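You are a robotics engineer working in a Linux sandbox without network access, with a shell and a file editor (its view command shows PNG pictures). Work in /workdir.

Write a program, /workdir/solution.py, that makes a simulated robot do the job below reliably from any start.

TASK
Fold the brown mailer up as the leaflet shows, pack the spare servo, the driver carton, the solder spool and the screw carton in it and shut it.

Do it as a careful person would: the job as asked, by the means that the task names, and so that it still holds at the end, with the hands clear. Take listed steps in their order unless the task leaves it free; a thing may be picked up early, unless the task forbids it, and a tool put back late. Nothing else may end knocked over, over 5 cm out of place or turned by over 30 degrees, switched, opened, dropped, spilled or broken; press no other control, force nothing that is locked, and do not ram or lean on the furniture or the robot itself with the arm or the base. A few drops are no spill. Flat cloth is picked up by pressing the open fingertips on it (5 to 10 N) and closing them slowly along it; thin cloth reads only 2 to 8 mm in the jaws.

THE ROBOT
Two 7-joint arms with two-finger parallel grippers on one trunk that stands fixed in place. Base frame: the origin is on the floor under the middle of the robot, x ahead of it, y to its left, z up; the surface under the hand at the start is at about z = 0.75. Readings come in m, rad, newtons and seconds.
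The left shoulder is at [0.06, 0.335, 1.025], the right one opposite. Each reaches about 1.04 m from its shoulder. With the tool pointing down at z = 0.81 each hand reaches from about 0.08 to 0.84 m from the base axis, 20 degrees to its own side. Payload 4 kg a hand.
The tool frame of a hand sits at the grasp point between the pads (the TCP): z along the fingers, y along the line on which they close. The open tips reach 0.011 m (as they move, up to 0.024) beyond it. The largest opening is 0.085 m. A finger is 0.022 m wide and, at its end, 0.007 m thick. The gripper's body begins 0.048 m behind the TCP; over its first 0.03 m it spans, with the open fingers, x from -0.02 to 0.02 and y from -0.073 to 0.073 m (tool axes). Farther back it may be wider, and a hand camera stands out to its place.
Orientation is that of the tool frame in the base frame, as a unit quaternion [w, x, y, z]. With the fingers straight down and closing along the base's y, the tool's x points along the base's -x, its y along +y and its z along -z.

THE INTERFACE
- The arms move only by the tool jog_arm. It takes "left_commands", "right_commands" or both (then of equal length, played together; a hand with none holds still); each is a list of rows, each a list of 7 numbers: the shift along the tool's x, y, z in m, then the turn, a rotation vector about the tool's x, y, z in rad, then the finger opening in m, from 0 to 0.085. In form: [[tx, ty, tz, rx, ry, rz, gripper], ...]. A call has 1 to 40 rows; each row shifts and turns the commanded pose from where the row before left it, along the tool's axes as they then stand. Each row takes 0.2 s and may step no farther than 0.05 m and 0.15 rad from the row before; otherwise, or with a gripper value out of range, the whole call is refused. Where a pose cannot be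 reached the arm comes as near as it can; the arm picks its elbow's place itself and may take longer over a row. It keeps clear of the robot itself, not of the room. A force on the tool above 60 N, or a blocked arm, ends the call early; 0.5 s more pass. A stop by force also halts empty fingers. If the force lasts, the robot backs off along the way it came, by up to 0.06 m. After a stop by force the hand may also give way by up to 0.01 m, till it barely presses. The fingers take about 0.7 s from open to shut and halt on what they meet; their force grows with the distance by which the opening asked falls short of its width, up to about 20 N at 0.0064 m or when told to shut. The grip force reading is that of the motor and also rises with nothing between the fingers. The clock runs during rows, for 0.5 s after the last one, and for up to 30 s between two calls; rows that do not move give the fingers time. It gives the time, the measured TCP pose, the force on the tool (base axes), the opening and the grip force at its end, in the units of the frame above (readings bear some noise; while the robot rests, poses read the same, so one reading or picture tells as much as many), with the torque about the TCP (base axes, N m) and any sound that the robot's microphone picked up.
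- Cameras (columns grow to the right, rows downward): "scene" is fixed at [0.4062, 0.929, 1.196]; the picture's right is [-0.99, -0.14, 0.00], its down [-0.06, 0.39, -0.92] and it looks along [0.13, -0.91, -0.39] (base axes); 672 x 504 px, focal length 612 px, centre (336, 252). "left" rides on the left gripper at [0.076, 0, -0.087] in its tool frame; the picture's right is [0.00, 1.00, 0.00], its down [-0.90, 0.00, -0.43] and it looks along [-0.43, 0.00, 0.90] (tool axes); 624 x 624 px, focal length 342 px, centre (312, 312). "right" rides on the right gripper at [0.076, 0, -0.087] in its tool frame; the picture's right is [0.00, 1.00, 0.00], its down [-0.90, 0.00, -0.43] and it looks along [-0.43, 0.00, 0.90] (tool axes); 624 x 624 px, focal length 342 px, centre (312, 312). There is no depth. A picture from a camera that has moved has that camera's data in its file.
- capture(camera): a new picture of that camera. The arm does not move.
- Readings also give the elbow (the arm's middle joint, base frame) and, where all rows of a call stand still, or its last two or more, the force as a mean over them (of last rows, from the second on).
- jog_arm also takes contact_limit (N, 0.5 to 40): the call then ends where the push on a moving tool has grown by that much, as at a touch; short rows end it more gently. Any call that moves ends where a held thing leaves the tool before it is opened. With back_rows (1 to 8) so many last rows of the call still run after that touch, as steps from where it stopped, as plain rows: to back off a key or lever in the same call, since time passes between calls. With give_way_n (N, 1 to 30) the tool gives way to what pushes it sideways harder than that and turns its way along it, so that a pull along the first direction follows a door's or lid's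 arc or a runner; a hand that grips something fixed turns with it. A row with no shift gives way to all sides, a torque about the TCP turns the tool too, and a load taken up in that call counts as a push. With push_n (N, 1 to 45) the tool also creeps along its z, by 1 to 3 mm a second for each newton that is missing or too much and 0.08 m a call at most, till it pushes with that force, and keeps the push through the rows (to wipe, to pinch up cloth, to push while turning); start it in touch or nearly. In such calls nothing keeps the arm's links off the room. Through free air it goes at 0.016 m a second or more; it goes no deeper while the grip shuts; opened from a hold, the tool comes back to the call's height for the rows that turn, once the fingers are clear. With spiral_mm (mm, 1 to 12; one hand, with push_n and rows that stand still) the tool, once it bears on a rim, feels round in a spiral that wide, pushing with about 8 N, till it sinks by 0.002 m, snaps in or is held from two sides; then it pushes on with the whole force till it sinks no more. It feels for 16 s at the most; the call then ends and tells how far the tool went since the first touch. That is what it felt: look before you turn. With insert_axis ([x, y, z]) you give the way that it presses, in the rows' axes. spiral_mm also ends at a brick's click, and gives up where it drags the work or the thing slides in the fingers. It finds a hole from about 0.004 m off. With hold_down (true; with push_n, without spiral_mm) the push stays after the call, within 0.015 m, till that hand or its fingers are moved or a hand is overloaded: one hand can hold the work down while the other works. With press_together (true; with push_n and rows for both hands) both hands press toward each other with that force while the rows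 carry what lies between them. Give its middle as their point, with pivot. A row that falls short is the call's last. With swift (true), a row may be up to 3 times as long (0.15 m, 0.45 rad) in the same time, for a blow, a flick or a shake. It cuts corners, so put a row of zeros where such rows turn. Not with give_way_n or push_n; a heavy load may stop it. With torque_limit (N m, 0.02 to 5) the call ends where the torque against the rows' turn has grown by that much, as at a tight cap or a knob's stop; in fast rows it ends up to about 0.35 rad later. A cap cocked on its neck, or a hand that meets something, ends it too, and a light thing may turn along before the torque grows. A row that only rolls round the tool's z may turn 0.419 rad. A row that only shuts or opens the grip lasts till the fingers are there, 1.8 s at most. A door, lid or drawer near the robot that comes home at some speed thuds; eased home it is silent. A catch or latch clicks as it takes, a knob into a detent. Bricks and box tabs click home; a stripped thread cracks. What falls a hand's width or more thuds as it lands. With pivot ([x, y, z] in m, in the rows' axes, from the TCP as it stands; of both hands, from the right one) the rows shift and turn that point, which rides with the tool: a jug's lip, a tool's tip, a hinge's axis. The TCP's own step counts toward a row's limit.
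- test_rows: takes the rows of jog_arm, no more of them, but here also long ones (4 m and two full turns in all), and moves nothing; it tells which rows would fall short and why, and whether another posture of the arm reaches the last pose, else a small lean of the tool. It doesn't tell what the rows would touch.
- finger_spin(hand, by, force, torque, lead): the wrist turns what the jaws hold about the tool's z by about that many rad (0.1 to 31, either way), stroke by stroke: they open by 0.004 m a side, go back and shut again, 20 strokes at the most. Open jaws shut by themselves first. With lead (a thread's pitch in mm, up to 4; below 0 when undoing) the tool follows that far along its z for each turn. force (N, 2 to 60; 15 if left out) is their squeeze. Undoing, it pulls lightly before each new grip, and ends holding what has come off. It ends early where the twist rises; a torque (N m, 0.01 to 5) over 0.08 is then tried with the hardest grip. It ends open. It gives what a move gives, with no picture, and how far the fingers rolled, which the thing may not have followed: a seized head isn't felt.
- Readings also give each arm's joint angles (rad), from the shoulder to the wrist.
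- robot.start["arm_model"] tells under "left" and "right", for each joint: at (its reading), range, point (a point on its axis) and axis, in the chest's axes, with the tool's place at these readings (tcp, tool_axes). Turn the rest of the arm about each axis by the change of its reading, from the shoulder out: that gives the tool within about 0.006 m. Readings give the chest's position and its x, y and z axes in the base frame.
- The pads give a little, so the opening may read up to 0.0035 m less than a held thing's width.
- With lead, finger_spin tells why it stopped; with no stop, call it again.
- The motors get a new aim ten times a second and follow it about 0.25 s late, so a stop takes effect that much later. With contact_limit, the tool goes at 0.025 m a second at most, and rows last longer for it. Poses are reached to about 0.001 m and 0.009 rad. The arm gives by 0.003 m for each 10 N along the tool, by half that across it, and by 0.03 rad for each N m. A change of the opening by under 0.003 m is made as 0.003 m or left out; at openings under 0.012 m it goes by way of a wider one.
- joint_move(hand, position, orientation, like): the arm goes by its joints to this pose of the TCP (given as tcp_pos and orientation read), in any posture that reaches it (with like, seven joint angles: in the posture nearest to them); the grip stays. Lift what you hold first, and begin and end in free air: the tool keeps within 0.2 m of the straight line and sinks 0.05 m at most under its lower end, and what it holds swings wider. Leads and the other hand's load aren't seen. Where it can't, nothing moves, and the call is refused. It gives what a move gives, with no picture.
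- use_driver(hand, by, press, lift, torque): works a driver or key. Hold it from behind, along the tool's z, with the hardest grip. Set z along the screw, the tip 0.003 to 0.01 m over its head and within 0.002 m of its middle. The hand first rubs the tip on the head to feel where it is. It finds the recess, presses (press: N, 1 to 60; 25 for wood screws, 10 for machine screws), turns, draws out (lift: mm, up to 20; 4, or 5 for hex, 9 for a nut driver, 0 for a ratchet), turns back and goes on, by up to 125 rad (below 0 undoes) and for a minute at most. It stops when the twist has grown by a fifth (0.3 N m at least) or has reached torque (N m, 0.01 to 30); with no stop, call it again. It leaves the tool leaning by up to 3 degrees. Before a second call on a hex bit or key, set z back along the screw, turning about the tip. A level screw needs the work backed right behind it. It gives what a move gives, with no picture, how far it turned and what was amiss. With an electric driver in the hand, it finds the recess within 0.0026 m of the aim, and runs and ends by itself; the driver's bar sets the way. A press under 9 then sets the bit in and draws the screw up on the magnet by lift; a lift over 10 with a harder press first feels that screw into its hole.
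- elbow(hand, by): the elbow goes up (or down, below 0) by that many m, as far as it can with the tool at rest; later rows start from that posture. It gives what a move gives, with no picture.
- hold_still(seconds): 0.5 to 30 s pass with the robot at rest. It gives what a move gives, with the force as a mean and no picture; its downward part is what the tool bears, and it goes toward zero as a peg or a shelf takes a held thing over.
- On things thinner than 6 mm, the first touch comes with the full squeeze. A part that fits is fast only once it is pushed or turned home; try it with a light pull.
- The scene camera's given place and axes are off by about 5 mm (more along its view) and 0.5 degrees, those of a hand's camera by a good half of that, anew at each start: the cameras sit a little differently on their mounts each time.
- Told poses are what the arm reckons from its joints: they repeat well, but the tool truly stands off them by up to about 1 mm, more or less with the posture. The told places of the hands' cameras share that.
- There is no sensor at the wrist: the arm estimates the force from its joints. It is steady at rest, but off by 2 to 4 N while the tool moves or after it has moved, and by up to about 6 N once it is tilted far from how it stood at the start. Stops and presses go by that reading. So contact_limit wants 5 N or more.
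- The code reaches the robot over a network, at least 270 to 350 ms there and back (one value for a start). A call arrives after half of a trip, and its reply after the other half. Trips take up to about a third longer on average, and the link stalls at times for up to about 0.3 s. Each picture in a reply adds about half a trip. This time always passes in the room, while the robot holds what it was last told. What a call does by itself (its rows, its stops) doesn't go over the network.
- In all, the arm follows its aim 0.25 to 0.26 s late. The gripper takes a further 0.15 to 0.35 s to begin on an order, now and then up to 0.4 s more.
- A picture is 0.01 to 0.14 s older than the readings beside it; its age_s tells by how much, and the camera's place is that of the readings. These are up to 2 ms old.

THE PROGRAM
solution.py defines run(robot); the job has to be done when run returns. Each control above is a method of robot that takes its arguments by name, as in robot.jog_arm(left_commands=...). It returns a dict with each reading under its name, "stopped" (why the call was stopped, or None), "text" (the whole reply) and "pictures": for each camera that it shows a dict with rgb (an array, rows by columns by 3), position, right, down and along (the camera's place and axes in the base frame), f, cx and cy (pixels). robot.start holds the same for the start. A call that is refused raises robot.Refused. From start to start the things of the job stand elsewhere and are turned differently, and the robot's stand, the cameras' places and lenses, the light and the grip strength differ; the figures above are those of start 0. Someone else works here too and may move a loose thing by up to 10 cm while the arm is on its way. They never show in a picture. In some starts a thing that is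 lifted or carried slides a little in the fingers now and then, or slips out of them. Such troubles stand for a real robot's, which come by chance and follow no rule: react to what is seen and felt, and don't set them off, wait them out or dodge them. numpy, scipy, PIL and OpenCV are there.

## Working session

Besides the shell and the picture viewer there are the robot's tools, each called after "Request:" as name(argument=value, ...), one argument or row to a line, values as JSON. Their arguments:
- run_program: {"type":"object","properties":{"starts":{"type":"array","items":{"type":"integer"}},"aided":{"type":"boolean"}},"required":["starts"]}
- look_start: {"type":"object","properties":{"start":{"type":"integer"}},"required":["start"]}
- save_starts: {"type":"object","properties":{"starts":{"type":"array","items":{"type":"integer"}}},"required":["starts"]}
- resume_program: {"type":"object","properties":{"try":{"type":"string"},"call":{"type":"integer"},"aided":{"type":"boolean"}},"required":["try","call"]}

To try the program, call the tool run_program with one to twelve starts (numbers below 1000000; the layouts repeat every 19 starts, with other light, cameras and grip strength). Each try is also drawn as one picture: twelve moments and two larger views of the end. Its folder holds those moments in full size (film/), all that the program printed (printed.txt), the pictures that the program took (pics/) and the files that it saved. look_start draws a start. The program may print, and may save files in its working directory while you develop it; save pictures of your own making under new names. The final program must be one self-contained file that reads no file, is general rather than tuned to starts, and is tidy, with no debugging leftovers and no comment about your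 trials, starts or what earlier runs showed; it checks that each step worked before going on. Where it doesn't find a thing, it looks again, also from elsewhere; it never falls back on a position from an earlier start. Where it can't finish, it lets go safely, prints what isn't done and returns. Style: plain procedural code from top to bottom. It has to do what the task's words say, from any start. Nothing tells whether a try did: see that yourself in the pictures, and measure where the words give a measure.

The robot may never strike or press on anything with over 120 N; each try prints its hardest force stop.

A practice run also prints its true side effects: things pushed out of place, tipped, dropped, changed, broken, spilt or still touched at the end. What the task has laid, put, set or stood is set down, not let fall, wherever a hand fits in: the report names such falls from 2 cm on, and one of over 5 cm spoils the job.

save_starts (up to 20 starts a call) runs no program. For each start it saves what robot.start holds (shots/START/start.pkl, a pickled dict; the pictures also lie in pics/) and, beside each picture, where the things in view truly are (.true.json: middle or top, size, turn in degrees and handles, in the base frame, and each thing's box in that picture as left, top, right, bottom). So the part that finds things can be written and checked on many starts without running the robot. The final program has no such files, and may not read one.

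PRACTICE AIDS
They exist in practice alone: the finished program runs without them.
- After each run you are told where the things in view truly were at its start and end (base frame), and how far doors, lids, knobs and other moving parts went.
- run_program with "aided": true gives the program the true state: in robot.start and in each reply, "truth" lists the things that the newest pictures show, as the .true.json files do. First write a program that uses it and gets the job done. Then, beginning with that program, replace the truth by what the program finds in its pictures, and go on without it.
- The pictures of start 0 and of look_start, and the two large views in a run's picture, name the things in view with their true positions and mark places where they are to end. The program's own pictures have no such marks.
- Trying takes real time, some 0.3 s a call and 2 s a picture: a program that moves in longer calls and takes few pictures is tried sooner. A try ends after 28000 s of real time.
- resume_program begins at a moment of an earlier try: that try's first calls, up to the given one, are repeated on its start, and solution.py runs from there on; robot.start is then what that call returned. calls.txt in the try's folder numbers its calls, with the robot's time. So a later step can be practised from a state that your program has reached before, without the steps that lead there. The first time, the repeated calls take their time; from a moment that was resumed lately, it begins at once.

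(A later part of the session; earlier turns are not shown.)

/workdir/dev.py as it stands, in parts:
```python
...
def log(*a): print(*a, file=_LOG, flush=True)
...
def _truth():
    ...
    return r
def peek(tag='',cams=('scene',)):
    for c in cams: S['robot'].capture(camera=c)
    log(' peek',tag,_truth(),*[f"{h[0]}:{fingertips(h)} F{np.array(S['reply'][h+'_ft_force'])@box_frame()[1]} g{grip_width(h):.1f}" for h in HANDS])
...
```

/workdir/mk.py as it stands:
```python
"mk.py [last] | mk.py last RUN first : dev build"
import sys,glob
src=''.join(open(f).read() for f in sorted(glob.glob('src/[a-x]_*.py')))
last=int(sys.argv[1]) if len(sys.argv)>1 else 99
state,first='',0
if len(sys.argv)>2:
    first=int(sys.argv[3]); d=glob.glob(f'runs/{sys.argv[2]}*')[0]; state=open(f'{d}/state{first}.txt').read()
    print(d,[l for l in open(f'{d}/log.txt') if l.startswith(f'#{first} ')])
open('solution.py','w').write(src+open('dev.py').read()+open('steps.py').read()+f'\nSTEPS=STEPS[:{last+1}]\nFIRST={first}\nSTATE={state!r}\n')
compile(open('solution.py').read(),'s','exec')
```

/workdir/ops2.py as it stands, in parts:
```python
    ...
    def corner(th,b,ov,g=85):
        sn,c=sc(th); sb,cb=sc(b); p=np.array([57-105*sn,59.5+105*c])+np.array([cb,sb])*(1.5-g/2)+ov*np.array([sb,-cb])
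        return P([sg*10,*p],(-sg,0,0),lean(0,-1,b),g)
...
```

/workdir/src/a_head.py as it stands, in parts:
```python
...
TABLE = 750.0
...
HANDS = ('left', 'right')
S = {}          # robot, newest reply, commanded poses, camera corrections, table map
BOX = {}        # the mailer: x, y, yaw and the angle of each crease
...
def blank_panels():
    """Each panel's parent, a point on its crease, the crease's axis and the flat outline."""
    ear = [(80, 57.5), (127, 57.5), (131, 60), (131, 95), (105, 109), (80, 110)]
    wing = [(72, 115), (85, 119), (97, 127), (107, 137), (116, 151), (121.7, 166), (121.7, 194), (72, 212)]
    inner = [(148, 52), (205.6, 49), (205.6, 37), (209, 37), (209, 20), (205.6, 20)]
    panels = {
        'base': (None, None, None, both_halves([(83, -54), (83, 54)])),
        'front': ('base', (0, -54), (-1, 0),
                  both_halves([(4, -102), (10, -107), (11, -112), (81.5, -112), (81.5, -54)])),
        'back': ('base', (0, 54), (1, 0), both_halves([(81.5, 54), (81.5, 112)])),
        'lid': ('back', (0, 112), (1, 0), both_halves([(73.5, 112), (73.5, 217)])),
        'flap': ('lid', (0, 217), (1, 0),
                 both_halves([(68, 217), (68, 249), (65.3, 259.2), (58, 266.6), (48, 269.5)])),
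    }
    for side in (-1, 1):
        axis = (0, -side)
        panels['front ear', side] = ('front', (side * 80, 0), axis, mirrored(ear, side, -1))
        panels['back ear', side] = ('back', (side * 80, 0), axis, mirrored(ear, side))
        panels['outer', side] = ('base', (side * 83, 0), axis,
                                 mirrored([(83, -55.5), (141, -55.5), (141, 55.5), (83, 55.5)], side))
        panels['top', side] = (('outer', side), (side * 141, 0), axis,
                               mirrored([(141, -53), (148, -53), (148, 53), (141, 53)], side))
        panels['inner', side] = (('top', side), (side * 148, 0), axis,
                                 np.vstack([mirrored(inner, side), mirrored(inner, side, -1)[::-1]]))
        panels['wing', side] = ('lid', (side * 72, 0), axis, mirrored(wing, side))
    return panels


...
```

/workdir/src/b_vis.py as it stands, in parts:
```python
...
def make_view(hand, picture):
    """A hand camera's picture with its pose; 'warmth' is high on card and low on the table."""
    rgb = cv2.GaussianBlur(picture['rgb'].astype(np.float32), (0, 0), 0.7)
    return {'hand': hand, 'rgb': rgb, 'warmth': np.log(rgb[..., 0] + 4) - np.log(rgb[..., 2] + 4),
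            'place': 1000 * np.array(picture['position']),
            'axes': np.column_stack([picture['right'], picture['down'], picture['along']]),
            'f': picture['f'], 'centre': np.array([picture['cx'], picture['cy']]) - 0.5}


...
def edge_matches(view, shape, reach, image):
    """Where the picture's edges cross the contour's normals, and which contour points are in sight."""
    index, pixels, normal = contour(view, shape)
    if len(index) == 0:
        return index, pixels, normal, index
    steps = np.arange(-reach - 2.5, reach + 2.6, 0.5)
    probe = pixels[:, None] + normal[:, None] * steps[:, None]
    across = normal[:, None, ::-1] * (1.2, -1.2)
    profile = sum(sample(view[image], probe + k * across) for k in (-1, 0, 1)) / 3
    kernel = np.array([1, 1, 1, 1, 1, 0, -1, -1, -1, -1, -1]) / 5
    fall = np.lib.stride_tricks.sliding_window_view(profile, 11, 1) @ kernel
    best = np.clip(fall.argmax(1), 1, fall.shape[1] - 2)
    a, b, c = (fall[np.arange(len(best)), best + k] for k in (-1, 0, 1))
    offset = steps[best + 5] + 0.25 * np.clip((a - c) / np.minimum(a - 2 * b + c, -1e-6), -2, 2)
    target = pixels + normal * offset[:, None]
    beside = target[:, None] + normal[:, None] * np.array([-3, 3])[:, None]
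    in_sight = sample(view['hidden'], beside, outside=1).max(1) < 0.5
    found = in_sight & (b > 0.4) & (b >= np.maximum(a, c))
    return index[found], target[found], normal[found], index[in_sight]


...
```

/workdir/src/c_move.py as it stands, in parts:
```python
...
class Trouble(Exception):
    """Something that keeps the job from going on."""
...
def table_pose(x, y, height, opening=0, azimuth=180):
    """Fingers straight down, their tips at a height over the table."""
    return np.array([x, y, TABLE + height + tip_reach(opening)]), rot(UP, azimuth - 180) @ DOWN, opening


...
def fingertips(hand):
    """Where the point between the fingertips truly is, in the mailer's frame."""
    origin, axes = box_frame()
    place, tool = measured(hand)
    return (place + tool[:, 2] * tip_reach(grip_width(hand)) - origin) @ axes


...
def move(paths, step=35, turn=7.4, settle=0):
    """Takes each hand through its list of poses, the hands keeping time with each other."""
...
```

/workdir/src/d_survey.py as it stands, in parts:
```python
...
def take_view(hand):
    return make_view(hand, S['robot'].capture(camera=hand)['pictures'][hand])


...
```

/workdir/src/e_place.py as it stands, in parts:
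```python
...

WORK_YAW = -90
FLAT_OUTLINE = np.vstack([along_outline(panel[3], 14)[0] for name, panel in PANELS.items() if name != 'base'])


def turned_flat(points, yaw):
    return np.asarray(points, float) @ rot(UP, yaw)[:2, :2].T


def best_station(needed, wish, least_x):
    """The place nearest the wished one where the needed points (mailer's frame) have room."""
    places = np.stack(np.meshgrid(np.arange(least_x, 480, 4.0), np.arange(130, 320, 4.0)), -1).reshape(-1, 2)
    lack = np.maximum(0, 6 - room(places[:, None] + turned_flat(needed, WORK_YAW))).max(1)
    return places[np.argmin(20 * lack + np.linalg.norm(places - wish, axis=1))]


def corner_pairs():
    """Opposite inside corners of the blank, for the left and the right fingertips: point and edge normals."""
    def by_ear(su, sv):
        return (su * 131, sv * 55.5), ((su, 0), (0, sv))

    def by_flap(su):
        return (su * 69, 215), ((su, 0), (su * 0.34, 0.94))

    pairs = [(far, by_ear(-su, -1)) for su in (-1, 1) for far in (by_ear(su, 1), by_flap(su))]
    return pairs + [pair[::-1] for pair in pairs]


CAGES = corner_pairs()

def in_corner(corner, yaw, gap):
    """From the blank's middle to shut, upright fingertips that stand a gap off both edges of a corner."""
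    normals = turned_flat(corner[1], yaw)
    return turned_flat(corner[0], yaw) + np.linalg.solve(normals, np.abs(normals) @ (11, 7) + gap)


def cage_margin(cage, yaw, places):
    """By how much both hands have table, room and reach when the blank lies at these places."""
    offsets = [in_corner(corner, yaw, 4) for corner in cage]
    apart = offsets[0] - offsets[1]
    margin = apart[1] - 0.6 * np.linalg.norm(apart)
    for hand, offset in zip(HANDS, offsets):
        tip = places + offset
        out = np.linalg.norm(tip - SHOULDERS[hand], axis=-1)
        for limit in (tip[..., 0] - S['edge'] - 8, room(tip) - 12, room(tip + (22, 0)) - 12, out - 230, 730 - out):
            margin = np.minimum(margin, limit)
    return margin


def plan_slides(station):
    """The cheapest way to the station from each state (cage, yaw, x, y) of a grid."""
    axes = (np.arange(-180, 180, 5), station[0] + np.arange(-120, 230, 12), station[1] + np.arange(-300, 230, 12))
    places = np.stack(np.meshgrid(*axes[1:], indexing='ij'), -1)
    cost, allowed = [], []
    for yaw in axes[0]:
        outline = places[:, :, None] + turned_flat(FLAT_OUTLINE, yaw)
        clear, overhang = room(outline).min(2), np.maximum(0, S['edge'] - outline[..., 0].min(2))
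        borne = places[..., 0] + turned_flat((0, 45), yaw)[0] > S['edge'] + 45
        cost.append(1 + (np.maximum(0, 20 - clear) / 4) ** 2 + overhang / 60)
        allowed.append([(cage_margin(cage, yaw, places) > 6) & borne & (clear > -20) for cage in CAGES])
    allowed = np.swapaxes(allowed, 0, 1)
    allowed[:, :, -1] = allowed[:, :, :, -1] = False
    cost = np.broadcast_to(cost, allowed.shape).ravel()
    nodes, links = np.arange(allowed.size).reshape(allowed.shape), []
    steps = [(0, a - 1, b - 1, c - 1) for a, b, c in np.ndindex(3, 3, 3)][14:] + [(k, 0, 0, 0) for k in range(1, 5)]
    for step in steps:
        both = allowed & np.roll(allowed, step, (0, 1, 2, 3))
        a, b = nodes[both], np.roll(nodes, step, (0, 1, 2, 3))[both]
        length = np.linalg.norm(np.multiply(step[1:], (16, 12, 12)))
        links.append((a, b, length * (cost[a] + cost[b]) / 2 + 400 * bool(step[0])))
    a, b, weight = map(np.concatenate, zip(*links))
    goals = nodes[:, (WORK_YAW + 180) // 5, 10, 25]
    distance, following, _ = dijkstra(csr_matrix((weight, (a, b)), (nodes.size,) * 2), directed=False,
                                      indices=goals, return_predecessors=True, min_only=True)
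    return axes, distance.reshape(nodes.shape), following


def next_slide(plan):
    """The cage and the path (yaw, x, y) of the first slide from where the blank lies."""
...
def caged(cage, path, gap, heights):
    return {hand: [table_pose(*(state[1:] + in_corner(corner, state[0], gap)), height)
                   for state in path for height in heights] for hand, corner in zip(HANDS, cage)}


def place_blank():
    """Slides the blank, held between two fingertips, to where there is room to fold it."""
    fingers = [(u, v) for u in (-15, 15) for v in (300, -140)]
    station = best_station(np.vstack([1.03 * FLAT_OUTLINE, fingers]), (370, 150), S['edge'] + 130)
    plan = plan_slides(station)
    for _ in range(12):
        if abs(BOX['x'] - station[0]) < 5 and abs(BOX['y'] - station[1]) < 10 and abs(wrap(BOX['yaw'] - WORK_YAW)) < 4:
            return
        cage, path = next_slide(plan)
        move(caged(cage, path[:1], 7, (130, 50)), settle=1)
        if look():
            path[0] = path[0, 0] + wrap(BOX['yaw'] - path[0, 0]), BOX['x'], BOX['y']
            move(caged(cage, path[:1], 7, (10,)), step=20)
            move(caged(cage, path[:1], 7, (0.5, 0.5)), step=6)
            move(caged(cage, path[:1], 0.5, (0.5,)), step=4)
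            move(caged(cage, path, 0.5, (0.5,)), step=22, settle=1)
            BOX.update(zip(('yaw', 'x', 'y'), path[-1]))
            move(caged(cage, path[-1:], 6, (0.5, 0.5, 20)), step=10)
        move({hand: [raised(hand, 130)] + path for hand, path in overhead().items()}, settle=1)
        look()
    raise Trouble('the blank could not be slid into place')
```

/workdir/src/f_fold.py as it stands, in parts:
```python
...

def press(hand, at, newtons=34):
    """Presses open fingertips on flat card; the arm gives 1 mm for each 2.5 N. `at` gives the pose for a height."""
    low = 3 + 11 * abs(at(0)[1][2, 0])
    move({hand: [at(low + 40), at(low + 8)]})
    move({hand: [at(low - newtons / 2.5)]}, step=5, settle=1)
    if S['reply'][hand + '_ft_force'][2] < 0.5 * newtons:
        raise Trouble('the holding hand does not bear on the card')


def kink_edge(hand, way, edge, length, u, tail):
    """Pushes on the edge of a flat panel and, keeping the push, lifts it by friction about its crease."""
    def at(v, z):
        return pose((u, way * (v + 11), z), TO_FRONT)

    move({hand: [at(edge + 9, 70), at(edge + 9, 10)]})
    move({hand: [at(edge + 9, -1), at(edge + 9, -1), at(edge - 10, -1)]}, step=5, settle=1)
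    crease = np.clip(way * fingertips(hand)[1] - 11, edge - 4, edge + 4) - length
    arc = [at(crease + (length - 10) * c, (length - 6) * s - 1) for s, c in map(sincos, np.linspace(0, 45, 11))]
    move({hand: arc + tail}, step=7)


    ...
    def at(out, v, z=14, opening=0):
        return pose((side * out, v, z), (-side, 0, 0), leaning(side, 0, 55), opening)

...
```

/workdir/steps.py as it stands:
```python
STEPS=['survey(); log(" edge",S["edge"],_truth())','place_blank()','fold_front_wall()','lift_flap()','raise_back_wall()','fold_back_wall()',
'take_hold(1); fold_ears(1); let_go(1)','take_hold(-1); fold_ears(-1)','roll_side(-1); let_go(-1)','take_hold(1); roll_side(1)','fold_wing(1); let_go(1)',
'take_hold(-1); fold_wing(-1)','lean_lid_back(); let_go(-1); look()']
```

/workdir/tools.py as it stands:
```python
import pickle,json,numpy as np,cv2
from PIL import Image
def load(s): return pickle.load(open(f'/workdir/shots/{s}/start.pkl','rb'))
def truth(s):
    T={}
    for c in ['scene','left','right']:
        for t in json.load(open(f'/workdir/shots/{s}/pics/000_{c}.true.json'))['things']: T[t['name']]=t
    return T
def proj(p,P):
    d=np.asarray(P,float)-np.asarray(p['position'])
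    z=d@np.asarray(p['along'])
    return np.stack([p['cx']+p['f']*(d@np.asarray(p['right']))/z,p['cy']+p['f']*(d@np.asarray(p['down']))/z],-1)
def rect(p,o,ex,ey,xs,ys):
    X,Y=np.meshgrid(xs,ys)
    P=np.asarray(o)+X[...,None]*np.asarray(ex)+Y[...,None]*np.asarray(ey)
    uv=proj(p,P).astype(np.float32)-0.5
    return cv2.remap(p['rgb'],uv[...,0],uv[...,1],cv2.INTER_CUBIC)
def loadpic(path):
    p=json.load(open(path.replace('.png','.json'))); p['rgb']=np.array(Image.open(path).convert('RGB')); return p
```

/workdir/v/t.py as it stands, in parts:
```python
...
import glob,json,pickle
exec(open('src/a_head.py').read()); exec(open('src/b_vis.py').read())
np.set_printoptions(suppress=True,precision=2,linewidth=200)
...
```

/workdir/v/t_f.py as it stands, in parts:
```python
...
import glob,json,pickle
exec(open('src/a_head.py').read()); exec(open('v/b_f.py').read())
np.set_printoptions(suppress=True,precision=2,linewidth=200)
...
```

```bash
cd /workdir; head -14 runs/042_start0/log.txt; cat runs/042_start7/log.txt; head -8 runs/042_start13/log.txt
```

```text
#0 survey(); log(" edge",S["edge"],_truth()) call 0 t=0
 edge 285.0 err -0.1,0.4,-0.2 | 
#1 place_blank() call 21 t=46
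 look@24 q[0.55, 0.55, 0.55] (460,174,61)  err 1.1,-0.5,-0.3 | 
 look@32 q[0.03, 0.07, 0.86] (421,245,47)  err -1.4,1.5,-0.3 | 
 look@35 q[0.51, 0.5, 0.5] (424,246,47)  err 1.6,0.4,-0.3 | 
 look@43 q[0.02, 0.08, 0.87] (421,282,36)  err -1.1,1.4,-0.3 | 
 look@46 q[0.58, 0.58, 0.58] (424,282,36)  err 1.2,0.2,-0.3 | 
 look@54 q[0.04, 0.07, 0.87] (440,293,26)  err -1.2,1.0,-0.3 | 
 look@57 q[0.54, 0.54, 0.54] (443,294,26)  err 1.8,0.3,-0.3 | 
 look@65 q[0.03, 0.04, 0.88] (463,286,21)  err -0.6,0.8,-0.4 | 
 look@71 q[0.48, 0.48, 0.48, 0.77] (462,285,20)  err -2.1,0.2,-0.6 | 
 look@79 q[0.02, 0.91] (485,256,9)  err -0.6,0.4,-0.3 | 
 look@85 q[0.44, 0.31, 0.31, 0.72, 0.72, 0.72] (486,256,9)  err 0.3,0.2,-0.2 | 
#0 survey(); log(" edge",S["edge"],_truth()) call 0 t=0
 edge 186.0 err -0.3,-0.3,-0.6 | 
#1 place_blank() call 21 t=46
 look@24 q[0.62, 0.62, 0.62] (322,162,-108)  err -0.6,0.3,0.0 | 
 look@32 q[0.18, 0.9] (322,183,-98)  err 0.1,-0.1,0.1 | 
 look@35 q[0.6, 0.6, 0.6] (323,183,-97)  err -0.6,1.0,0.6 | 
 look@43 q[0.9] (314,191,-90)  err -0.5,0.1,-0.2 | 
#2 fold_front_wall() call 43 t=85
 look@47 q[0.9] (316,190,-90)  err 0.4,1.6,-0.3 | 
 look@58 q[0.86] (319,189,-90) FW~87 err 0.5,1.9,-0.1 | FW=82
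#3 lift_flap() call 58 t=127
   !!65 stopped in row 2 (right hand): the force on the tool passed its limit at 60 N (the readings are from after the stop)
FAIL 65 a move was stopped: stopped in row 2 (right hand): the force on the tool passed its limit at 60 N (the readings are from after the stop); the commanded pose is now the measured one
 peek fail err 3.5,8.9,-0.1 |  l:[ -0.6 275.5   1.4] F[ 1.5  1.2 -2. ] g0.0 r:[ -2.1 -13.9   3.3] F[ 0.8 -0.4  0.7] g85.3
#0 survey(); log(" edge",S["edge"],_truth()) call 0 t=0
 edge 189.0 err 0.2,-0.2,-0.0 | 
#1 place_blank() call 21 t=48
 look@24 q[0.6, 0.6, 0.6] (352,163,28)  err 1.7,-0.4,-0.4 | 
 look@32 q[0.88] (396,155,9)  err 1.3,-0.7,0.3 | 
 look@35 q[0.51, 0.51, 0.51] (397,155,9)  err 2.0,-1.1,-0.2 | 
 look@43 q[0.9] (398,155,9)  err 0.7,-0.5,-0.2 | 
 look@46 q[0.55, 0.55, 0.55] (399,154,8)  err 1.8,-0.8,-0.6 | 
```

View /workdir/runs/042_start7/film/12.png

```text
The path /workdir/runs/042_start7/film/12.png does not exist. Please provide a valid path.
```

```bash
cd /workdir; ls runs/042_start7/film runs/042_start0/pics | head -40 | tr '\n' ' '; sed -n 58,68p runs/042_start7/calls.txt | cut -c1-250; python3 - <<'E'
from PIL import Image
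import glob
fs=sorted(glob.glob('runs/042_start0/pics/*.png'))[11:15]+sorted(glob.glob('runs/042_start7/pics/*.png'))[-3:-1]
W=Image.new('RGB',(624*3,624*2))
for i,f in enumerate(fs): W.paste(Image.open(f),(624*(i%3),624*(i//3)))
W.resize((1404,936)).save('v/a.png'); print(fs)
E
```

```text
runs/042_start0/pics: 000_left.json 000_left.png 000_right.json 000_right.png 000_scene.json 000_scene.png 005_left.json 005_left.png 006_right.json 006_right.png 010_left.json 010_left.png 012_left.json 012_left.png 015_left.json 015_left.png 020_right.json 020_right.png 023_right.json 023_right.png 025_right.json 025_right.png 030_left.json 030_left.png 031_right.json 031_right.png 040_left.json 040_left.png 041_right.json 041_right.png 044_left.json 044_left.png 046_right.json 046_right.png 055_left.json 055_left.png 056_right.json 056_right.png 059_left.json 58 127.6 s capture
59 135.4 s jog_arm
60 137.0 s jog_arm
61 138.7 s jog_arm
62 140.7 s jog_arm
63 142.5 s jog_arm
64 145.2 s jog_arm
65 146.4 s jog_arm
66 146.7 s capture
67 147.2 s capture
68 147.7 s capture
['runs/042_start0/pics/030_left.png', 'runs/042_start0/pics/031_right.png', 'runs/042_start0/pics/040_left.png', 'runs/042_start0/pics/041_right.png', 'runs/042_start7/pics/086_scene.png', 'runs/042_start7/pics/087_left.png']
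```

View /workdir/v/a.png

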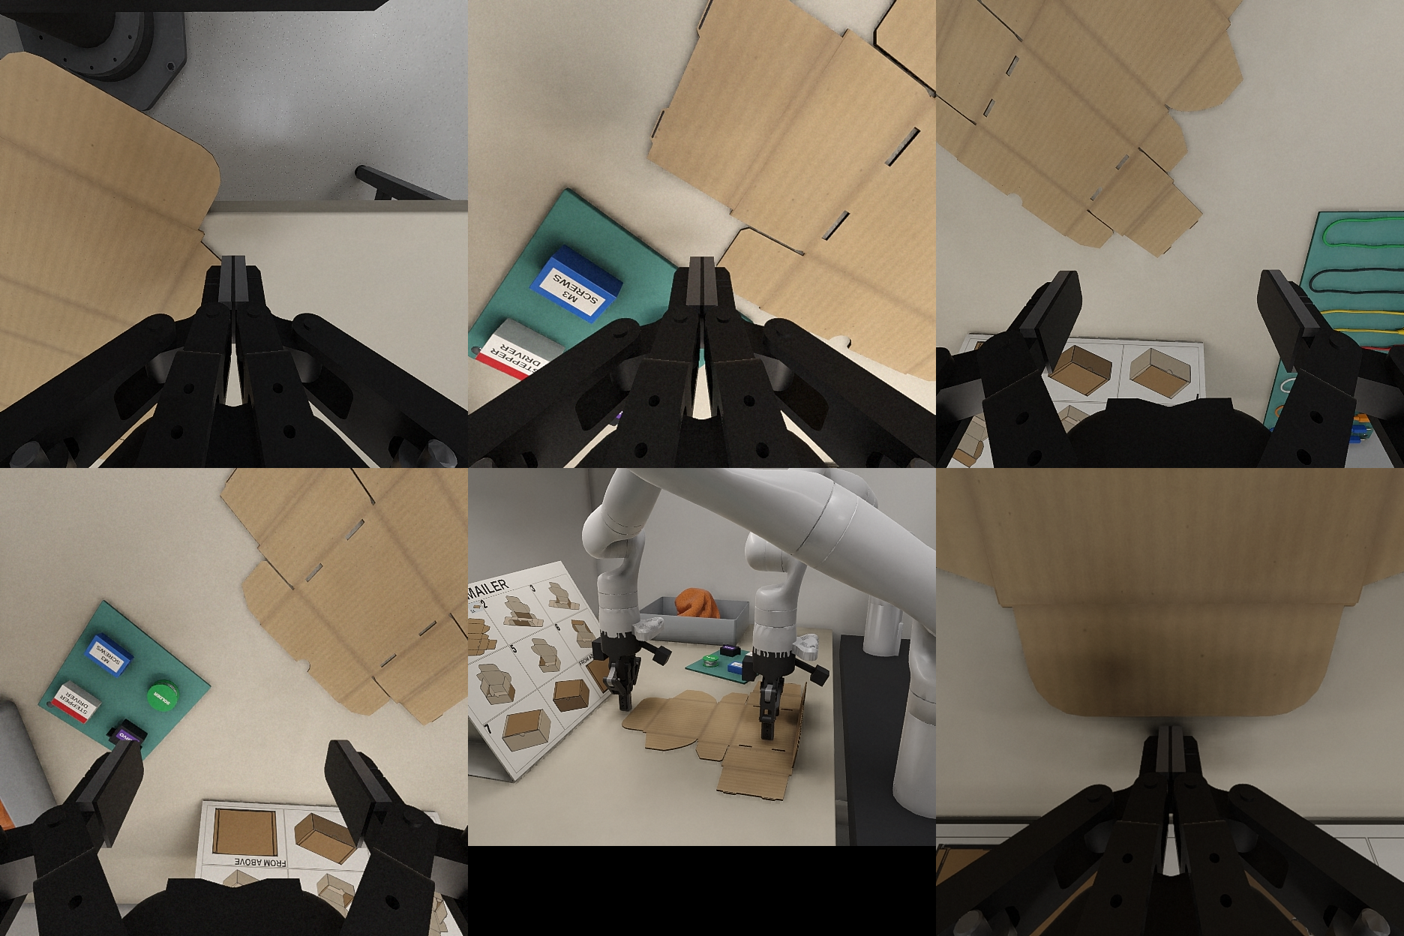

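```bash
cd /workdir; cp steps.py steps0.py; cat >> steps.py <<'E'
def tips_true():
    S['robot'].capture(camera='scene'); m=_T['brown mailer']; keep=dict(BOX); BOX.update(x=1000*m['centre'][0],y=1000*m['centre'][1],yaw=m['yaw'])
    log('   true',BOX['x'],BOX['y'],BOX['yaw'],m['tilt'],*[f"{h[0]}:{fingertips(h)} F{np.array(S['reply'][h+'_ft_force'])}" for h in HANDS],_truth()); BOX.update(keep)
def exp():
    fingers = [(u, v) for u in (-15, 15) for v in (300, -140)]
    station = best_station(np.vstack([1.03 * FLAT_OUTLINE, fingers]), (370, 150), S['edge'] + 130)
    cage, path = next_slide(plan_slides(station)); log(cage); log(path[:9])
    move(caged(cage, path[:1], 7, (130, 50,10)), settle=1)
    move(caged(cage, path[:1], 7, (0.5, 0.5)), step=6); tips_true()
    move(caged(cage, path[:1], 0.5, (0.5,)), step=4); tips_true()
    for k in range(1,9,2):
        move(caged(cage, path[k:k+2], 0.5, (0.5,)), step=22); tips_true()
    for h in HANDS: take_view(h)
STEPS[1]='exp()'
E
python3 mk.py 1 042_start0 1
```

```text
runs/042_start0 ['#1 place_blank() call 21 t=46\n']
```

Request:
resume_program(
  try="042_start0",
  call=21,
  aided=true,
)

```text
start 0: the program ran to its end; ended at 64 s after 15 calls; force stops 0; side effects: spares box left side is still touched; spares box left roll is still touched; picture: runs/043_start0/film.png
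truly, at the start (base frame, m): brown mailer middle [0.459, 0.173, 0.751], turned 61.0 degrees; spare servo middle [0.61, -0.079, 0.766], turned -132.0 degrees; brown mailer inside top [0.456, 0.175, 0.753], turned 61.0 degrees; driver carton middle [0.554, -0.142, 0.764], turned -132.0 degrees; solder spool middle [0.542, -0.019, 0.765], turned -132.0 degrees; screw carton middle [0.486, -0.082, 0.764], turned -132.0 degrees; picking board middle [0.548, -0.081, 0.753], turned -132.0 degrees; brown mailer left inner wall middle [0.374, 0.018, 0.751], turned to 0.0 degrees (shut 90.0, open 0.0); brown mailer back wall middle [0.386, 0.213, 0.751], turned to -0.0 degrees (shut 90.0, open 0.0); brown mailer left front ear middle [0.481, 0.043, 0.751], turned to -0.0 degrees (shut 90.0, open 0.0); brown mailer left wall top middle [0.389, 0.046, 0.751], turned to 0.0 degrees (shut 90.0, open 0.0); brown mailer right back ear middle [0.438, 0.303, 0.751], turned to 0.0 degrees (shut 90.0, open 0.0); brown mailer lid middle [0.315, 0.252, 0.751], turned to -0.0 degrees (shut 90.0, open 0.0); brown mailer left back ear middle [0.338, 0.122, 0.751], turned to 0.0 degrees (shut 90.0, open 0.0); brown mailer left outer wall middle [0.405, 0.074, 0.751], turned to -0.0 degrees (shut 90.0, open 0.0); brown mailer right outer wall middle [0.513, 0.272, 0.751], turned to -0.0 degrees (shut 90.0, open 0.0)
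truly, at the end (base frame, m): brown mailer middle [0.444, 0.202, 0.752], turned 56.0 degrees; spare servo middle [0.61, -0.079, 0.766], turned -132.0 degrees; solder spool middle [0.542, -0.019, 0.765], turned -132.0 degrees; screw carton middle [0.486, -0.082, 0.764], turned -132.0 degrees; brown mailer left wall top middle [0.363, 0.082, 0.751], turned to 0.1 degrees (shut 90.0, open 0.0); brown mailer left outer wall middle [0.381, 0.109, 0.751], turned to -0.0 degrees (shut 90.0, open 0.0); brown mailer left inner wall middle [0.345, 0.056, 0.752], turned to 0.1 degrees (shut 90.0, open 0.0); brown mailer left front ear middle [0.454, 0.07, 0.752], turned to 0.0 degrees (shut 90.0, open 0.0); brown mailer right inner wall middle [0.544, 0.348, 0.752], turned to 0.0 degrees (shut 90.0, open 0.0); brown mailer right back ear middle [0.435, 0.333, 0.752], turned to 0.0 degrees (shut 90.0, open 0.0); brown mailer right wall top middle [0.526, 0.322, 0.752], turned to 0.0 degrees (shut 90.0, open 0.0); brown mailer left back ear middle [0.319, 0.162, 0.752], turned to 0.0 degrees (shut 90.0, open 0.0); brown mailer right lid wing middle [0.36, 0.372, 0.752], turned to 0.0 degrees (shut 90.0, open 0.0); brown mailer right outer wall middle [0.508, 0.295, 0.752], turned to 0.0 degrees (shut 90.0, open 0.0); brown mailer front wall middle [0.513, 0.155, 0.752], turned to 0.0 degrees (shut 90.0, open 0.0); brown mailer back wall middle [0.376, 0.249, 0.752], turned to -0.0 degrees (shut 90.0, open 0.0)
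truly, parts that move: brown mailer left inner wall turns from 90 (shut) to 0 (open) degrees: 0 at the start, 0 to 0.1 on the way, 0.1 at the end; brown mailer back wall turns from 90 (shut) to 0 (open) degrees: -0 at the start, -0 to -0 on the way, -0 at the end; brown mailer left front ear turns from 90 (shut) to 0 (open) degrees: -0 at the start, -0 to -0 on the way, 0 at the end; brown mailer left wall top turns from 90 (shut) to 0 (open) degrees: 0 at the start, 0 to 0.3 on the way, 0.1 at the end; brown mailer right back ear turns from 90 (shut) to 0 (open) degrees: 0 at the start, 0 to 0 on the way, 0 at the end; brown mailer lid turns from 90 (shut) to 0 (open) degrees: -0 at the start, -0 to -0 on the way, -0 at the end; brown mailer left back ear turns from 90 (shut) to 0 (open) degrees: 0 at the start, 0 to 0 on the way, 0 at the end; brown mailer left outer wall turns from 90 (shut) to 0 (open) degrees: -0 at the start, -0 to -0 on the way, -0 at the end
```

```bash
cd /workdir; cat runs/043*/log.txt
```

```text
#1 exp() call 21 t=46
(((69, 215), ((1, 0), (0.34, 0.94))), ((-131, -55.5), ((-1, 0), (0, -1))))
[[ 60.8 458.6 173.2]
 [ 58.6 461.5 176.4]
 [ 55.  467.  182. ]
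 [ 50.  475.  186. ]
 [ 45.  487.  190. ]
 [ 40.  495.  190. ]
 [ 35.  499.  190. ]
 [ 30.  499.  190. ]
 [ 25.  499.  190. ]]
   true 459.0 173.0 61.0 0 l:[ 89.1 228.3   0.9] F[ 1.4 -2.8 -0.4] r:[-151.8  -75.5    0.3] F[0.2 0.  0.6] err 0.0,0.0,0.0 | 
   true 459.0 173.0 61.0 0 l:[ 83.3 223.7   1.1] F[-0.2 -1.8  0.2] r:[-145.5  -68.7    0.2] F[ 0.4 -0.3 -0.5] err 0.0,0.0,0.0 | 
   true 457.0 177.0 61.0 0 l:[115.2 207.9   1. ] F[-1.  -2.   1.9] r:[-143.2  -62.1    1.8] F[ 1.5 -0.6  2.6] err 0.0,0.0,0.0 | 
   true 459.0 187.0 58.0 0 l:[148.4 175.7   0.8] F[ 1.5  0.  -0.4] r:[-140.8  -58.3    2.8] F[ 0.3 -3.   4.5] err 0.0,0.0,0.0 | 
   true 453.0 194.0 57.0 0 l:[182.  132.7   1.2] F[ 0.2 -0.7  0.3] r:[-139.7  -50.8    2.8] F[ 2.2 -2.6  3.5] err 0.0,0.0,0.0 | 
   true 444.0 202.0 56.0 0 l:[204.7  93.1   0.3] F[ 0.2 -0.6  1.3] r:[-138.9  -37.9    2.5] F[ 2.7 -2.1  7.4] err 0.0,0.0,0.0 | 
END t= 62.3
```

```bash
cd /workdir; cp steps0.py steps.py; cat >> steps.py <<'E'
def tips_true(tag='',keepit=True):
    S['robot'].capture(camera='scene'); m=_T['brown mailer']; keep=dict(BOX); BOX.update(x=1000*m['centre'][0],y=1000*m['centre'][1],yaw=m['yaw'])
    log('   true',tag,BOX['x'],BOX['y'],BOX['yaw'],*[f"{h[0]}:{fingertips(h)} F{np.array(S['reply'][h+'_ft_force'])}" for h in HANDS])
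    if keepit: BOX.update(keep)
def exp():
    cage=CAGES[2]; log(cage)
    for aligned,z,d in ((0,-1.5,(-20,30,20)),(1,0.5,(20,-30,-20)),(1,0.5,(-20,30,20)),(1,-1.5,(20,-30,-20)),(0,0.5,(-20,30,20))):
        tips_true('start',False); p0=np.array([BOX['yaw'],BOX['x'],BOX['y']]); path=np.linspace(p0,p0+d,5)
        def C(path,gap,hs):
            if not aligned: return caged(cage,path,gap,hs)
            return {h:[table_pose(*(s[1:]+turned_flat(np.array(c[0])+np.sign(c[0])*(np.array([7,11])+gap),s[0])),zz,0,s[0]+(270 if h=='left' else 90)) for s in path for zz in hs] for h,c in zip(HANDS,cage)}
        log('aligned',aligned,z,path[-1])
        move(C(path[:1],7,(50,10))); move(C(path[:1],7,(z,z)),step=6); move(C(path[:1],0.5,(z,)),step=4); tips_true('caged')
        move(C(path[:3],0.5,(z,)),step=22); tips_true('mid')
        move(C(path[2:],0.5,(z,)),step=22); tips_true('end')
        move(C(path[-1:],6,(z,z,20,50)),step=10)
STEPS[1]='exp()'
E
python3 mk.py 1 042_start0 1; python3 -c "
from tools import *
for n,t in truth(16).items():
    if 'mailer' in n and 'right' not in n: print(n[13:],t.get('size'))"
```

```text
runs/042_start0 ['#1 place_blank() call 21 t=46\n']
 [0.166, 0.108, 0.003]
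inside [0.122, 0.081]
back wall None
left outer wall None
left back ear None
front wall None
left wall top None
lid None
left front ear None
```

Request:
resume_program(
  try="042_start0",
  call=21,
  aided=true,
)

```text
start 0: the program ran to its end; ended at 114 s after 50 calls; force stops 0; side effects: none; picture: runs/044_start0/film.png
truly, at the start (base frame, m): brown mailer middle [0.459, 0.173, 0.751], turned 61.0 degrees; spare servo middle [0.61, -0.079, 0.766], turned -132.0 degrees; brown mailer inside top [0.456, 0.175, 0.753], turned 61.0 degrees; driver carton middle [0.554, -0.142, 0.764], turned -132.0 degrees; solder spool middle [0.542, -0.019, 0.765], turned -132.0 degrees; screw carton middle [0.486, -0.082, 0.764], turned -132.0 degrees; picking board middle [0.548, -0.081, 0.753], turned -132.0 degrees; brown mailer left inner wall middle [0.374, 0.018, 0.751], turned to 0.0 degrees (shut 90.0, open 0.0); brown mailer back wall middle [0.386, 0.213, 0.751], turned to -0.0 degrees (shut 90.0, open 0.0); brown mailer left front ear middle [0.481, 0.043, 0.751], turned to -0.0 degrees (shut 90.0, open 0.0); brown mailer left wall top middle [0.389, 0.046, 0.751], turned to 0.0 degrees (shut 90.0, open 0.0); brown mailer right back ear middle [0.438, 0.303, 0.751], turned to 0.0 degrees (shut 90.0, open 0.0); brown mailer lid middle [0.315, 0.252, 0.751], turned to -0.0 degrees (shut 90.0, open 0.0); brown mailer left back ear middle [0.338, 0.122, 0.751], turned to 0.0 degrees (shut 90.0, open 0.0); brown mailer left outer wall middle [0.405, 0.074, 0.751], turned to -0.0 degrees (shut 90.0, open 0.0); brown mailer right outer wall middle [0.513, 0.272, 0.751], turned to -0.0 degrees (shut 90.0, open 0.0)
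truly, at the end (base frame, m): brown mailer middle [0.469, 0.185, 0.752], turned 45.0 degrees; spare servo middle [0.61, -0.079, 0.766], turned -132.0 degrees; brown mailer inside top [0.466, 0.188, 0.753], turned 45.0 degrees; driver carton middle [0.554, -0.142, 0.764], turned -132.0 degrees; solder spool middle [0.542, -0.019, 0.765], turned -132.0 degrees; screw carton middle [0.486, -0.082, 0.764], turned -132.0 degrees; brown mailer right inner wall middle [0.594, 0.31, 0.751], turned to 0.1 degrees (shut 90.0, open 0.0); brown mailer right wall top middle [0.572, 0.288, 0.752], turned to -0.1 degrees (shut 90.0, open 0.0); brown mailer left wall top middle [0.367, 0.083, 0.752], turned to -0.1 degrees (shut 90.0, open 0.0); brown mailer left front ear middle [0.453, 0.054, 0.752], turned to 0.1 degrees (shut 90.0, open 0.0); brown mailer left inner wall middle [0.344, 0.061, 0.752], turned to 0.1 degrees (shut 90.0, open 0.0); brown mailer left outer wall middle [0.389, 0.106, 0.752], turned to 0.0 degrees (shut 90.0, open 0.0); brown mailer right outer wall middle [0.549, 0.265, 0.752], turned to 0.0 degrees (shut 90.0, open 0.0); brown mailer right back ear middle [0.485, 0.316, 0.752], turned to 0.0 degrees (shut 90.0, open 0.0); brown mailer left back ear middle [0.338, 0.17, 0.752], turned to 0.1 degrees (shut 90.0, open 0.0); brown mailer right front ear middle [0.6, 0.201, 0.752], turned to 0.0 degrees (shut 90.0, open 0.0)
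truly, parts that move: brown mailer left inner wall turns from 90 (shut) to 0 (open) degrees: 0 at the start, 0 to 0.1 on the way, 0.1 at the end; brown mailer back wall turns from 90 (shut) to 0 (open) degrees: -0 at the start, -0.1 to -0 on the way, -0 at the end; brown mailer left front ear turns from 90 (shut) to 0 (open) degrees: -0 at the start, -0 to 0.1 on the way, 0.1 at the end; brown mailer left wall top turns from 90 (shut) to 0 (open) degrees: 0 at the start, -0.1 to 0.3 on the way, -0.1 at the end; brown mailer right back ear turns from 90 (shut) to 0 (open) degrees: 0 at the start, 0 to 0 on the way, 0 at the end; brown mailer lid turns from 90 (shut) to 0 (open) degrees: -0 at the start, -0 to -0 on the way, -0 at the end; brown mailer left back ear turns from 90 (shut) to 0 (open) degrees: 0 at the start, 0 to 0.1 on the way, 0.1 at the end; brown mailer left outer wall turns from 90 (shut) to 0 (open) degrees: -0 at the start, -0 to -0 on the way, 0 at the end
```

```bash
cd /workdir; cat runs/044*/log.txt
```

```text
#1 exp() call 21 t=46
(((131, 55.5), ((1, 0), (0, 1))), ((-131, -55.5), ((-1, 0), (0, -1))))
   true start 459.0 173.0 61.0 l:[186.8 193.9 380.2] F[-0.4  0.5 -0.2] r:[-321.9  -88.1  380.6] F[-0.6 -0.4  0.2]
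aligned 0 -1.5 [ 41. 489. 193.]
   true caged 459.0 173.0 61.0 l:[143.5  68.    0.2] F[-0.1 -0.1  3.9] r:[-145.3  -70.4   -0.3] F[ 0.9 -1.9  2.7]
   true mid 471.0 178.0 53.0 l:[152.2  64.5  -0.1] F[-3.1 -0.2  3.4] r:[-142.   -65.1   -0.2] F[ 2.4 -1.4  3.9]
   true end 486.0 188.0 44.0 l:[153.4  61.8  -0. ] F[-1.1  1.1  4.3] r:[-143.   -62.    -0.3] F[ 1.7 -3.8  5. ]
   true start 486.0 188.0 44.0 l:[159.9  67.1  51.5] F[ 0.1 -0.2  0. ] r:[-148.4  -66.3   50.3] F[ 0.4 -0.4  0. ]
aligned 1 0.5 [ 64. 456. 168.]
   true caged 486.0 188.0 44.0 l:[138.9  65.9   1.3] F[0.4 1.1 1.1] r:[-138.7  -68.5   -0.2] F[ 0.2 -0.8  1.1]
   true mid 477.0 184.0 47.0 l:[121.7  82.8   3. ] F[1.4 0.3 3.9] r:[-139.2  -84.    -0. ] F[-0.3 -0.2  0.2]
   true end 467.0 180.0 52.0 l:[106.5  94.6   2.8] F[ 2.6 -2.7  2.8] r:[-138.9  -94.4   -0. ] F[-0.2 -0.4 -0.3]
   true start 466.0 184.0 52.0 l:[107.5  98.4  50.8] F[-0.9 -0.9 -1.8] r:[-145.9 -105.    50.1] F[-0.5 -0.1 -0.6]
aligned 1 0.5 [ 32. 496. 204.]
   true caged 466.0 183.0 52.0 l:[139.6  66.6   1.7] F[-0.5 -1.8  0.7] r:[-138.5  -68.2    0.7] F[-0.2 -0.6 -0.4]
   true mid 478.0 189.0 43.0 l:[145.4  65.3   0.6] F[ 1.6 -1.5  1.3] r:[-133.8  -64.4    2.5] F[ 1.4 -1.4  3.9]
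   true end 488.0 195.0 35.0 l:[153.2  61.5   1.6] F[ 1.2 -0.8  0.7] r:[-130.   -60.     2.7] F[ 0.8 -3.8  6.6]
   true start 486.0 191.0 35.0 l:[163.5  69.2  51.3] F[ 0.8 -0.7 -1.2] r:[-132.7  -61.7   50.1] F[ 0.2 -0.7 -0.3]
aligned 1 -1.5 [ 55. 456. 171.]
   true caged 486.0 191.0 35.0 l:[139.1  66.1  -0. ] F[0.3 1.3 4. ] r:[-139.8  -70.1   -0.3] F[ 0.1 -3.7  5.7]
   true mid 470.0 182.0 43.0 l:[136.1  69.4   0.1] F[ 1.8 -0.9  2.1] r:[-136.7  -74.4   -0.2] F[-1.9  2.3  3.4]
   true end 455.0 172.0 53.0 l:[136.4  69.5   0.1] F[2.  0.6 4.3] r:[-137.6  -74.3   -0.2] F[-1.6 -0.1  3.3]
   true start 455.0 172.0 53.0 l:[140.9  75.   50.7] F[ 2.8  0.6 -0.3] r:[-142.2  -80.3   50. ] F[-1.1 -0.8  0.6]
aligned 0 0.5 [ 33. 485. 192.]
   true caged 455.0 172.0 53.0 l:[144.   68.1   1.2] F[-1.6  0.4  1.1] r:[-144.6  -70.5    0.9] F[-0.2 -1.2  0. ]
   true mid 460.0 178.0 50.0 l:[160.2  45.    2.9] F[-3.3  0.1  4. ] r:[-143.   -57.8    2.7] F[ 0.1 -2.7  4.8]
   true end 469.0 185.0 45.0 l:[171.1  29.4   2.9] F[-2.   0.1  5.9] r:[-140.2  -45.4    2.7] F[ 1.3 -3.6  7. ]
END t= 113.7
```

```bash
cd /workdir; cp steps0.py steps.py; python3 - <<'E'
def sub(p,*pairs):
    s=open(p).read()
    for a,b in pairs:
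        assert a in s,(p,a); s=s.replace(a,b)
    open(p,'w').write(s)
open('ed.py','w').write('''def sub(p,*pairs):
    p='/workdir/src/'+p if p[1]=='_' else p
    s=open(p).read()
    for a,b in pairs:
        assert a in s,(p,a); s=s.replace(a,b)
    open(p,'w').write(s)
def cut(p,start,end,new):
    p='/workdir/src/'+p; s=open(p).read(); a=s.index(start); b=s.index(end,a+1) if end else len(s)
    open(p,'w').write(s[:a]+new+s[b:])
''')
from ed import *
sub('a_head.py',("(127, 57.5), (131, 60), (131, 95), (105, 109), (80, 110)","(126.5, 57.5), (130.3, 60), (130.3, 94.5), (104.5, 108.5), (80, 109.5)"),
 ("(121.7, 166), (121.7, 194), (72, 212)","(121, 165.5), (121, 193), (72, 211)"),
 ("(205.6, 49), (205.6, 37), (209, 37), (209, 20), (205.6, 20)","(204.8, 49), (204.8, 37), (208, 37), (208, 20), (204.8, 20)"),
 ("(73.5, 217)","(73.5, 216.5)"),("(0, 217)","(0, 216.5)"),("(68, 217), (68, 249), (65.3, 259.2), (58, 266.6), (48, 269.5)","(68, 216.5), (68, 248), (65.3, 258), (58, 265.3), (48, 268.2)"))
sub('b_vis.py',("'f': picture['f'],","'zoom': max(1, 330 / (1000 * picture['position'][2] - TABLE)),\n            'f': picture['f'],"),
 ("    steps = np.arange(-reach - 2.5","    normal = normal * view['zoom']\n    steps = np.arange(-reach - 2.5"),
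 ("target[found], normal[found], index","target[found], normal[found] / view['zoom'] ** 2, index"))
cut('e_place.py','def corner_pairs','def cage_margin','''def in_corner(corner, yaw, gap):
    """From the blank's middle to shut, upright fingertips that stand a gap off both edges of a corner."""
    normals = turned_flat(np.diag(np.sign(corner)), yaw)
    return turned_flat(corner, yaw) + (np.abs(normals) @ (11, 7) + gap) @ normals


''')
sub('e_place.py',("WORK_YAW = -90\n","WORK_YAW = -90\n# Opposite corners between an ear and a side wall, for the left and the right fingertips.\nCAGES = [((su * 130, sv * 55), (-su * 130, -sv * 55)) for su in (-1, 1) for sv in (-1, 1)]\n"),
 ("    apart = offsets[0] - offsets[1]\n    margin = apart[1] - 0.6 * np.linalg.norm(apart)\n","    margin = offsets[0][1] - offsets[1][1]\n"),
 ("for k in range(1, 5)]","for k in (1, 2)]"),
 ("7, (0.5, 0.5)), step=6","7, (-2, -2)), step=6"),("0.5, (0.5,))","0, (-2,))"),("6, (0.5, 0.5, 20))","7, (-2, -2, 20))"),
 ('to where there is room to fold it."""','to where there is room to fold it.\n\n    The fingertips bear lightly on the table, or they would ride up on the card.\n    """'))
cut('f_fold.py','def press(','def kink_edge','''def press(hand, at, newtons):
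    """Presses open fingertips on flat card with about that force; `at` gives the pose for a height."""
    low = 3 + 11 * abs(at(0)[1][2, 0])
    move({hand: [at(low + 40), at(low + 8)]})
    move({hand: [at(low - 7)]}, step=5, settle=1)
    force = S['reply'][hand + '_ft_force'][2]
    if force < 6:
        raise Trouble('the holding hand does not bear on the card')
    move({hand: [at(low - 7 - np.clip((newtons - force) / max(force / 7, 2.5), 0, 9))]}, step=4, settle=1)


''')
sub('f_fold.py',("270.5","269.5"))
sub('dev.py',("def peek(","""_press=press
def press(h,at,n):
    _press(h,at,n); log('  press',h,np.array(S['reply'][h+'_ft_force']),fingertips(h))
_kink=kink_edge
def kink_edge(h,*a):
    _kink(h,*a); log('  kinked',*[np.array(S['reply'][h+'_ft_force']) for h in HANDS])
def peek("""))
E
python3 mk.py; python3 v/m.py 041
```

```text
041_start0 True q0.94 edge 285.0 st [415. 194.] t 3.4 1.2 | c3 n17 [-15. 499. 218.] cl 13/13 | c1 n18 [-90. 415. 194.] cl 44/11
041_start10 True q0.94 edge 186.0 st [340. 154.] t 2.8 1.0 | c1 n12 [-90. 340. 154.] cl 16/16
041_start13 True q0.95 edge 189.0 st [331. 150.] t 3.2 0.8 | c3 n12 [-20. 403. 150.] cl 43/19 | c1 n16 [-90. 331. 150.] cl 32/24
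041_start14 True q0.91 edge 186.0 st [340. 202.] t 2.7 0.9 | c1 n5 [-90. 340. 202.] cl 13/12
041_start5 True q0.97 edge 237.0 st [371. 202.] t 2.7 0.9 | c0 n6 [-90. 371. 202.] cl 18/12
041_start7 True q0.91 edge 186.0 st [316. 194.] t 2.7 0.9 | c1 n7 [-90. 316. 194.] cl 6/6
```

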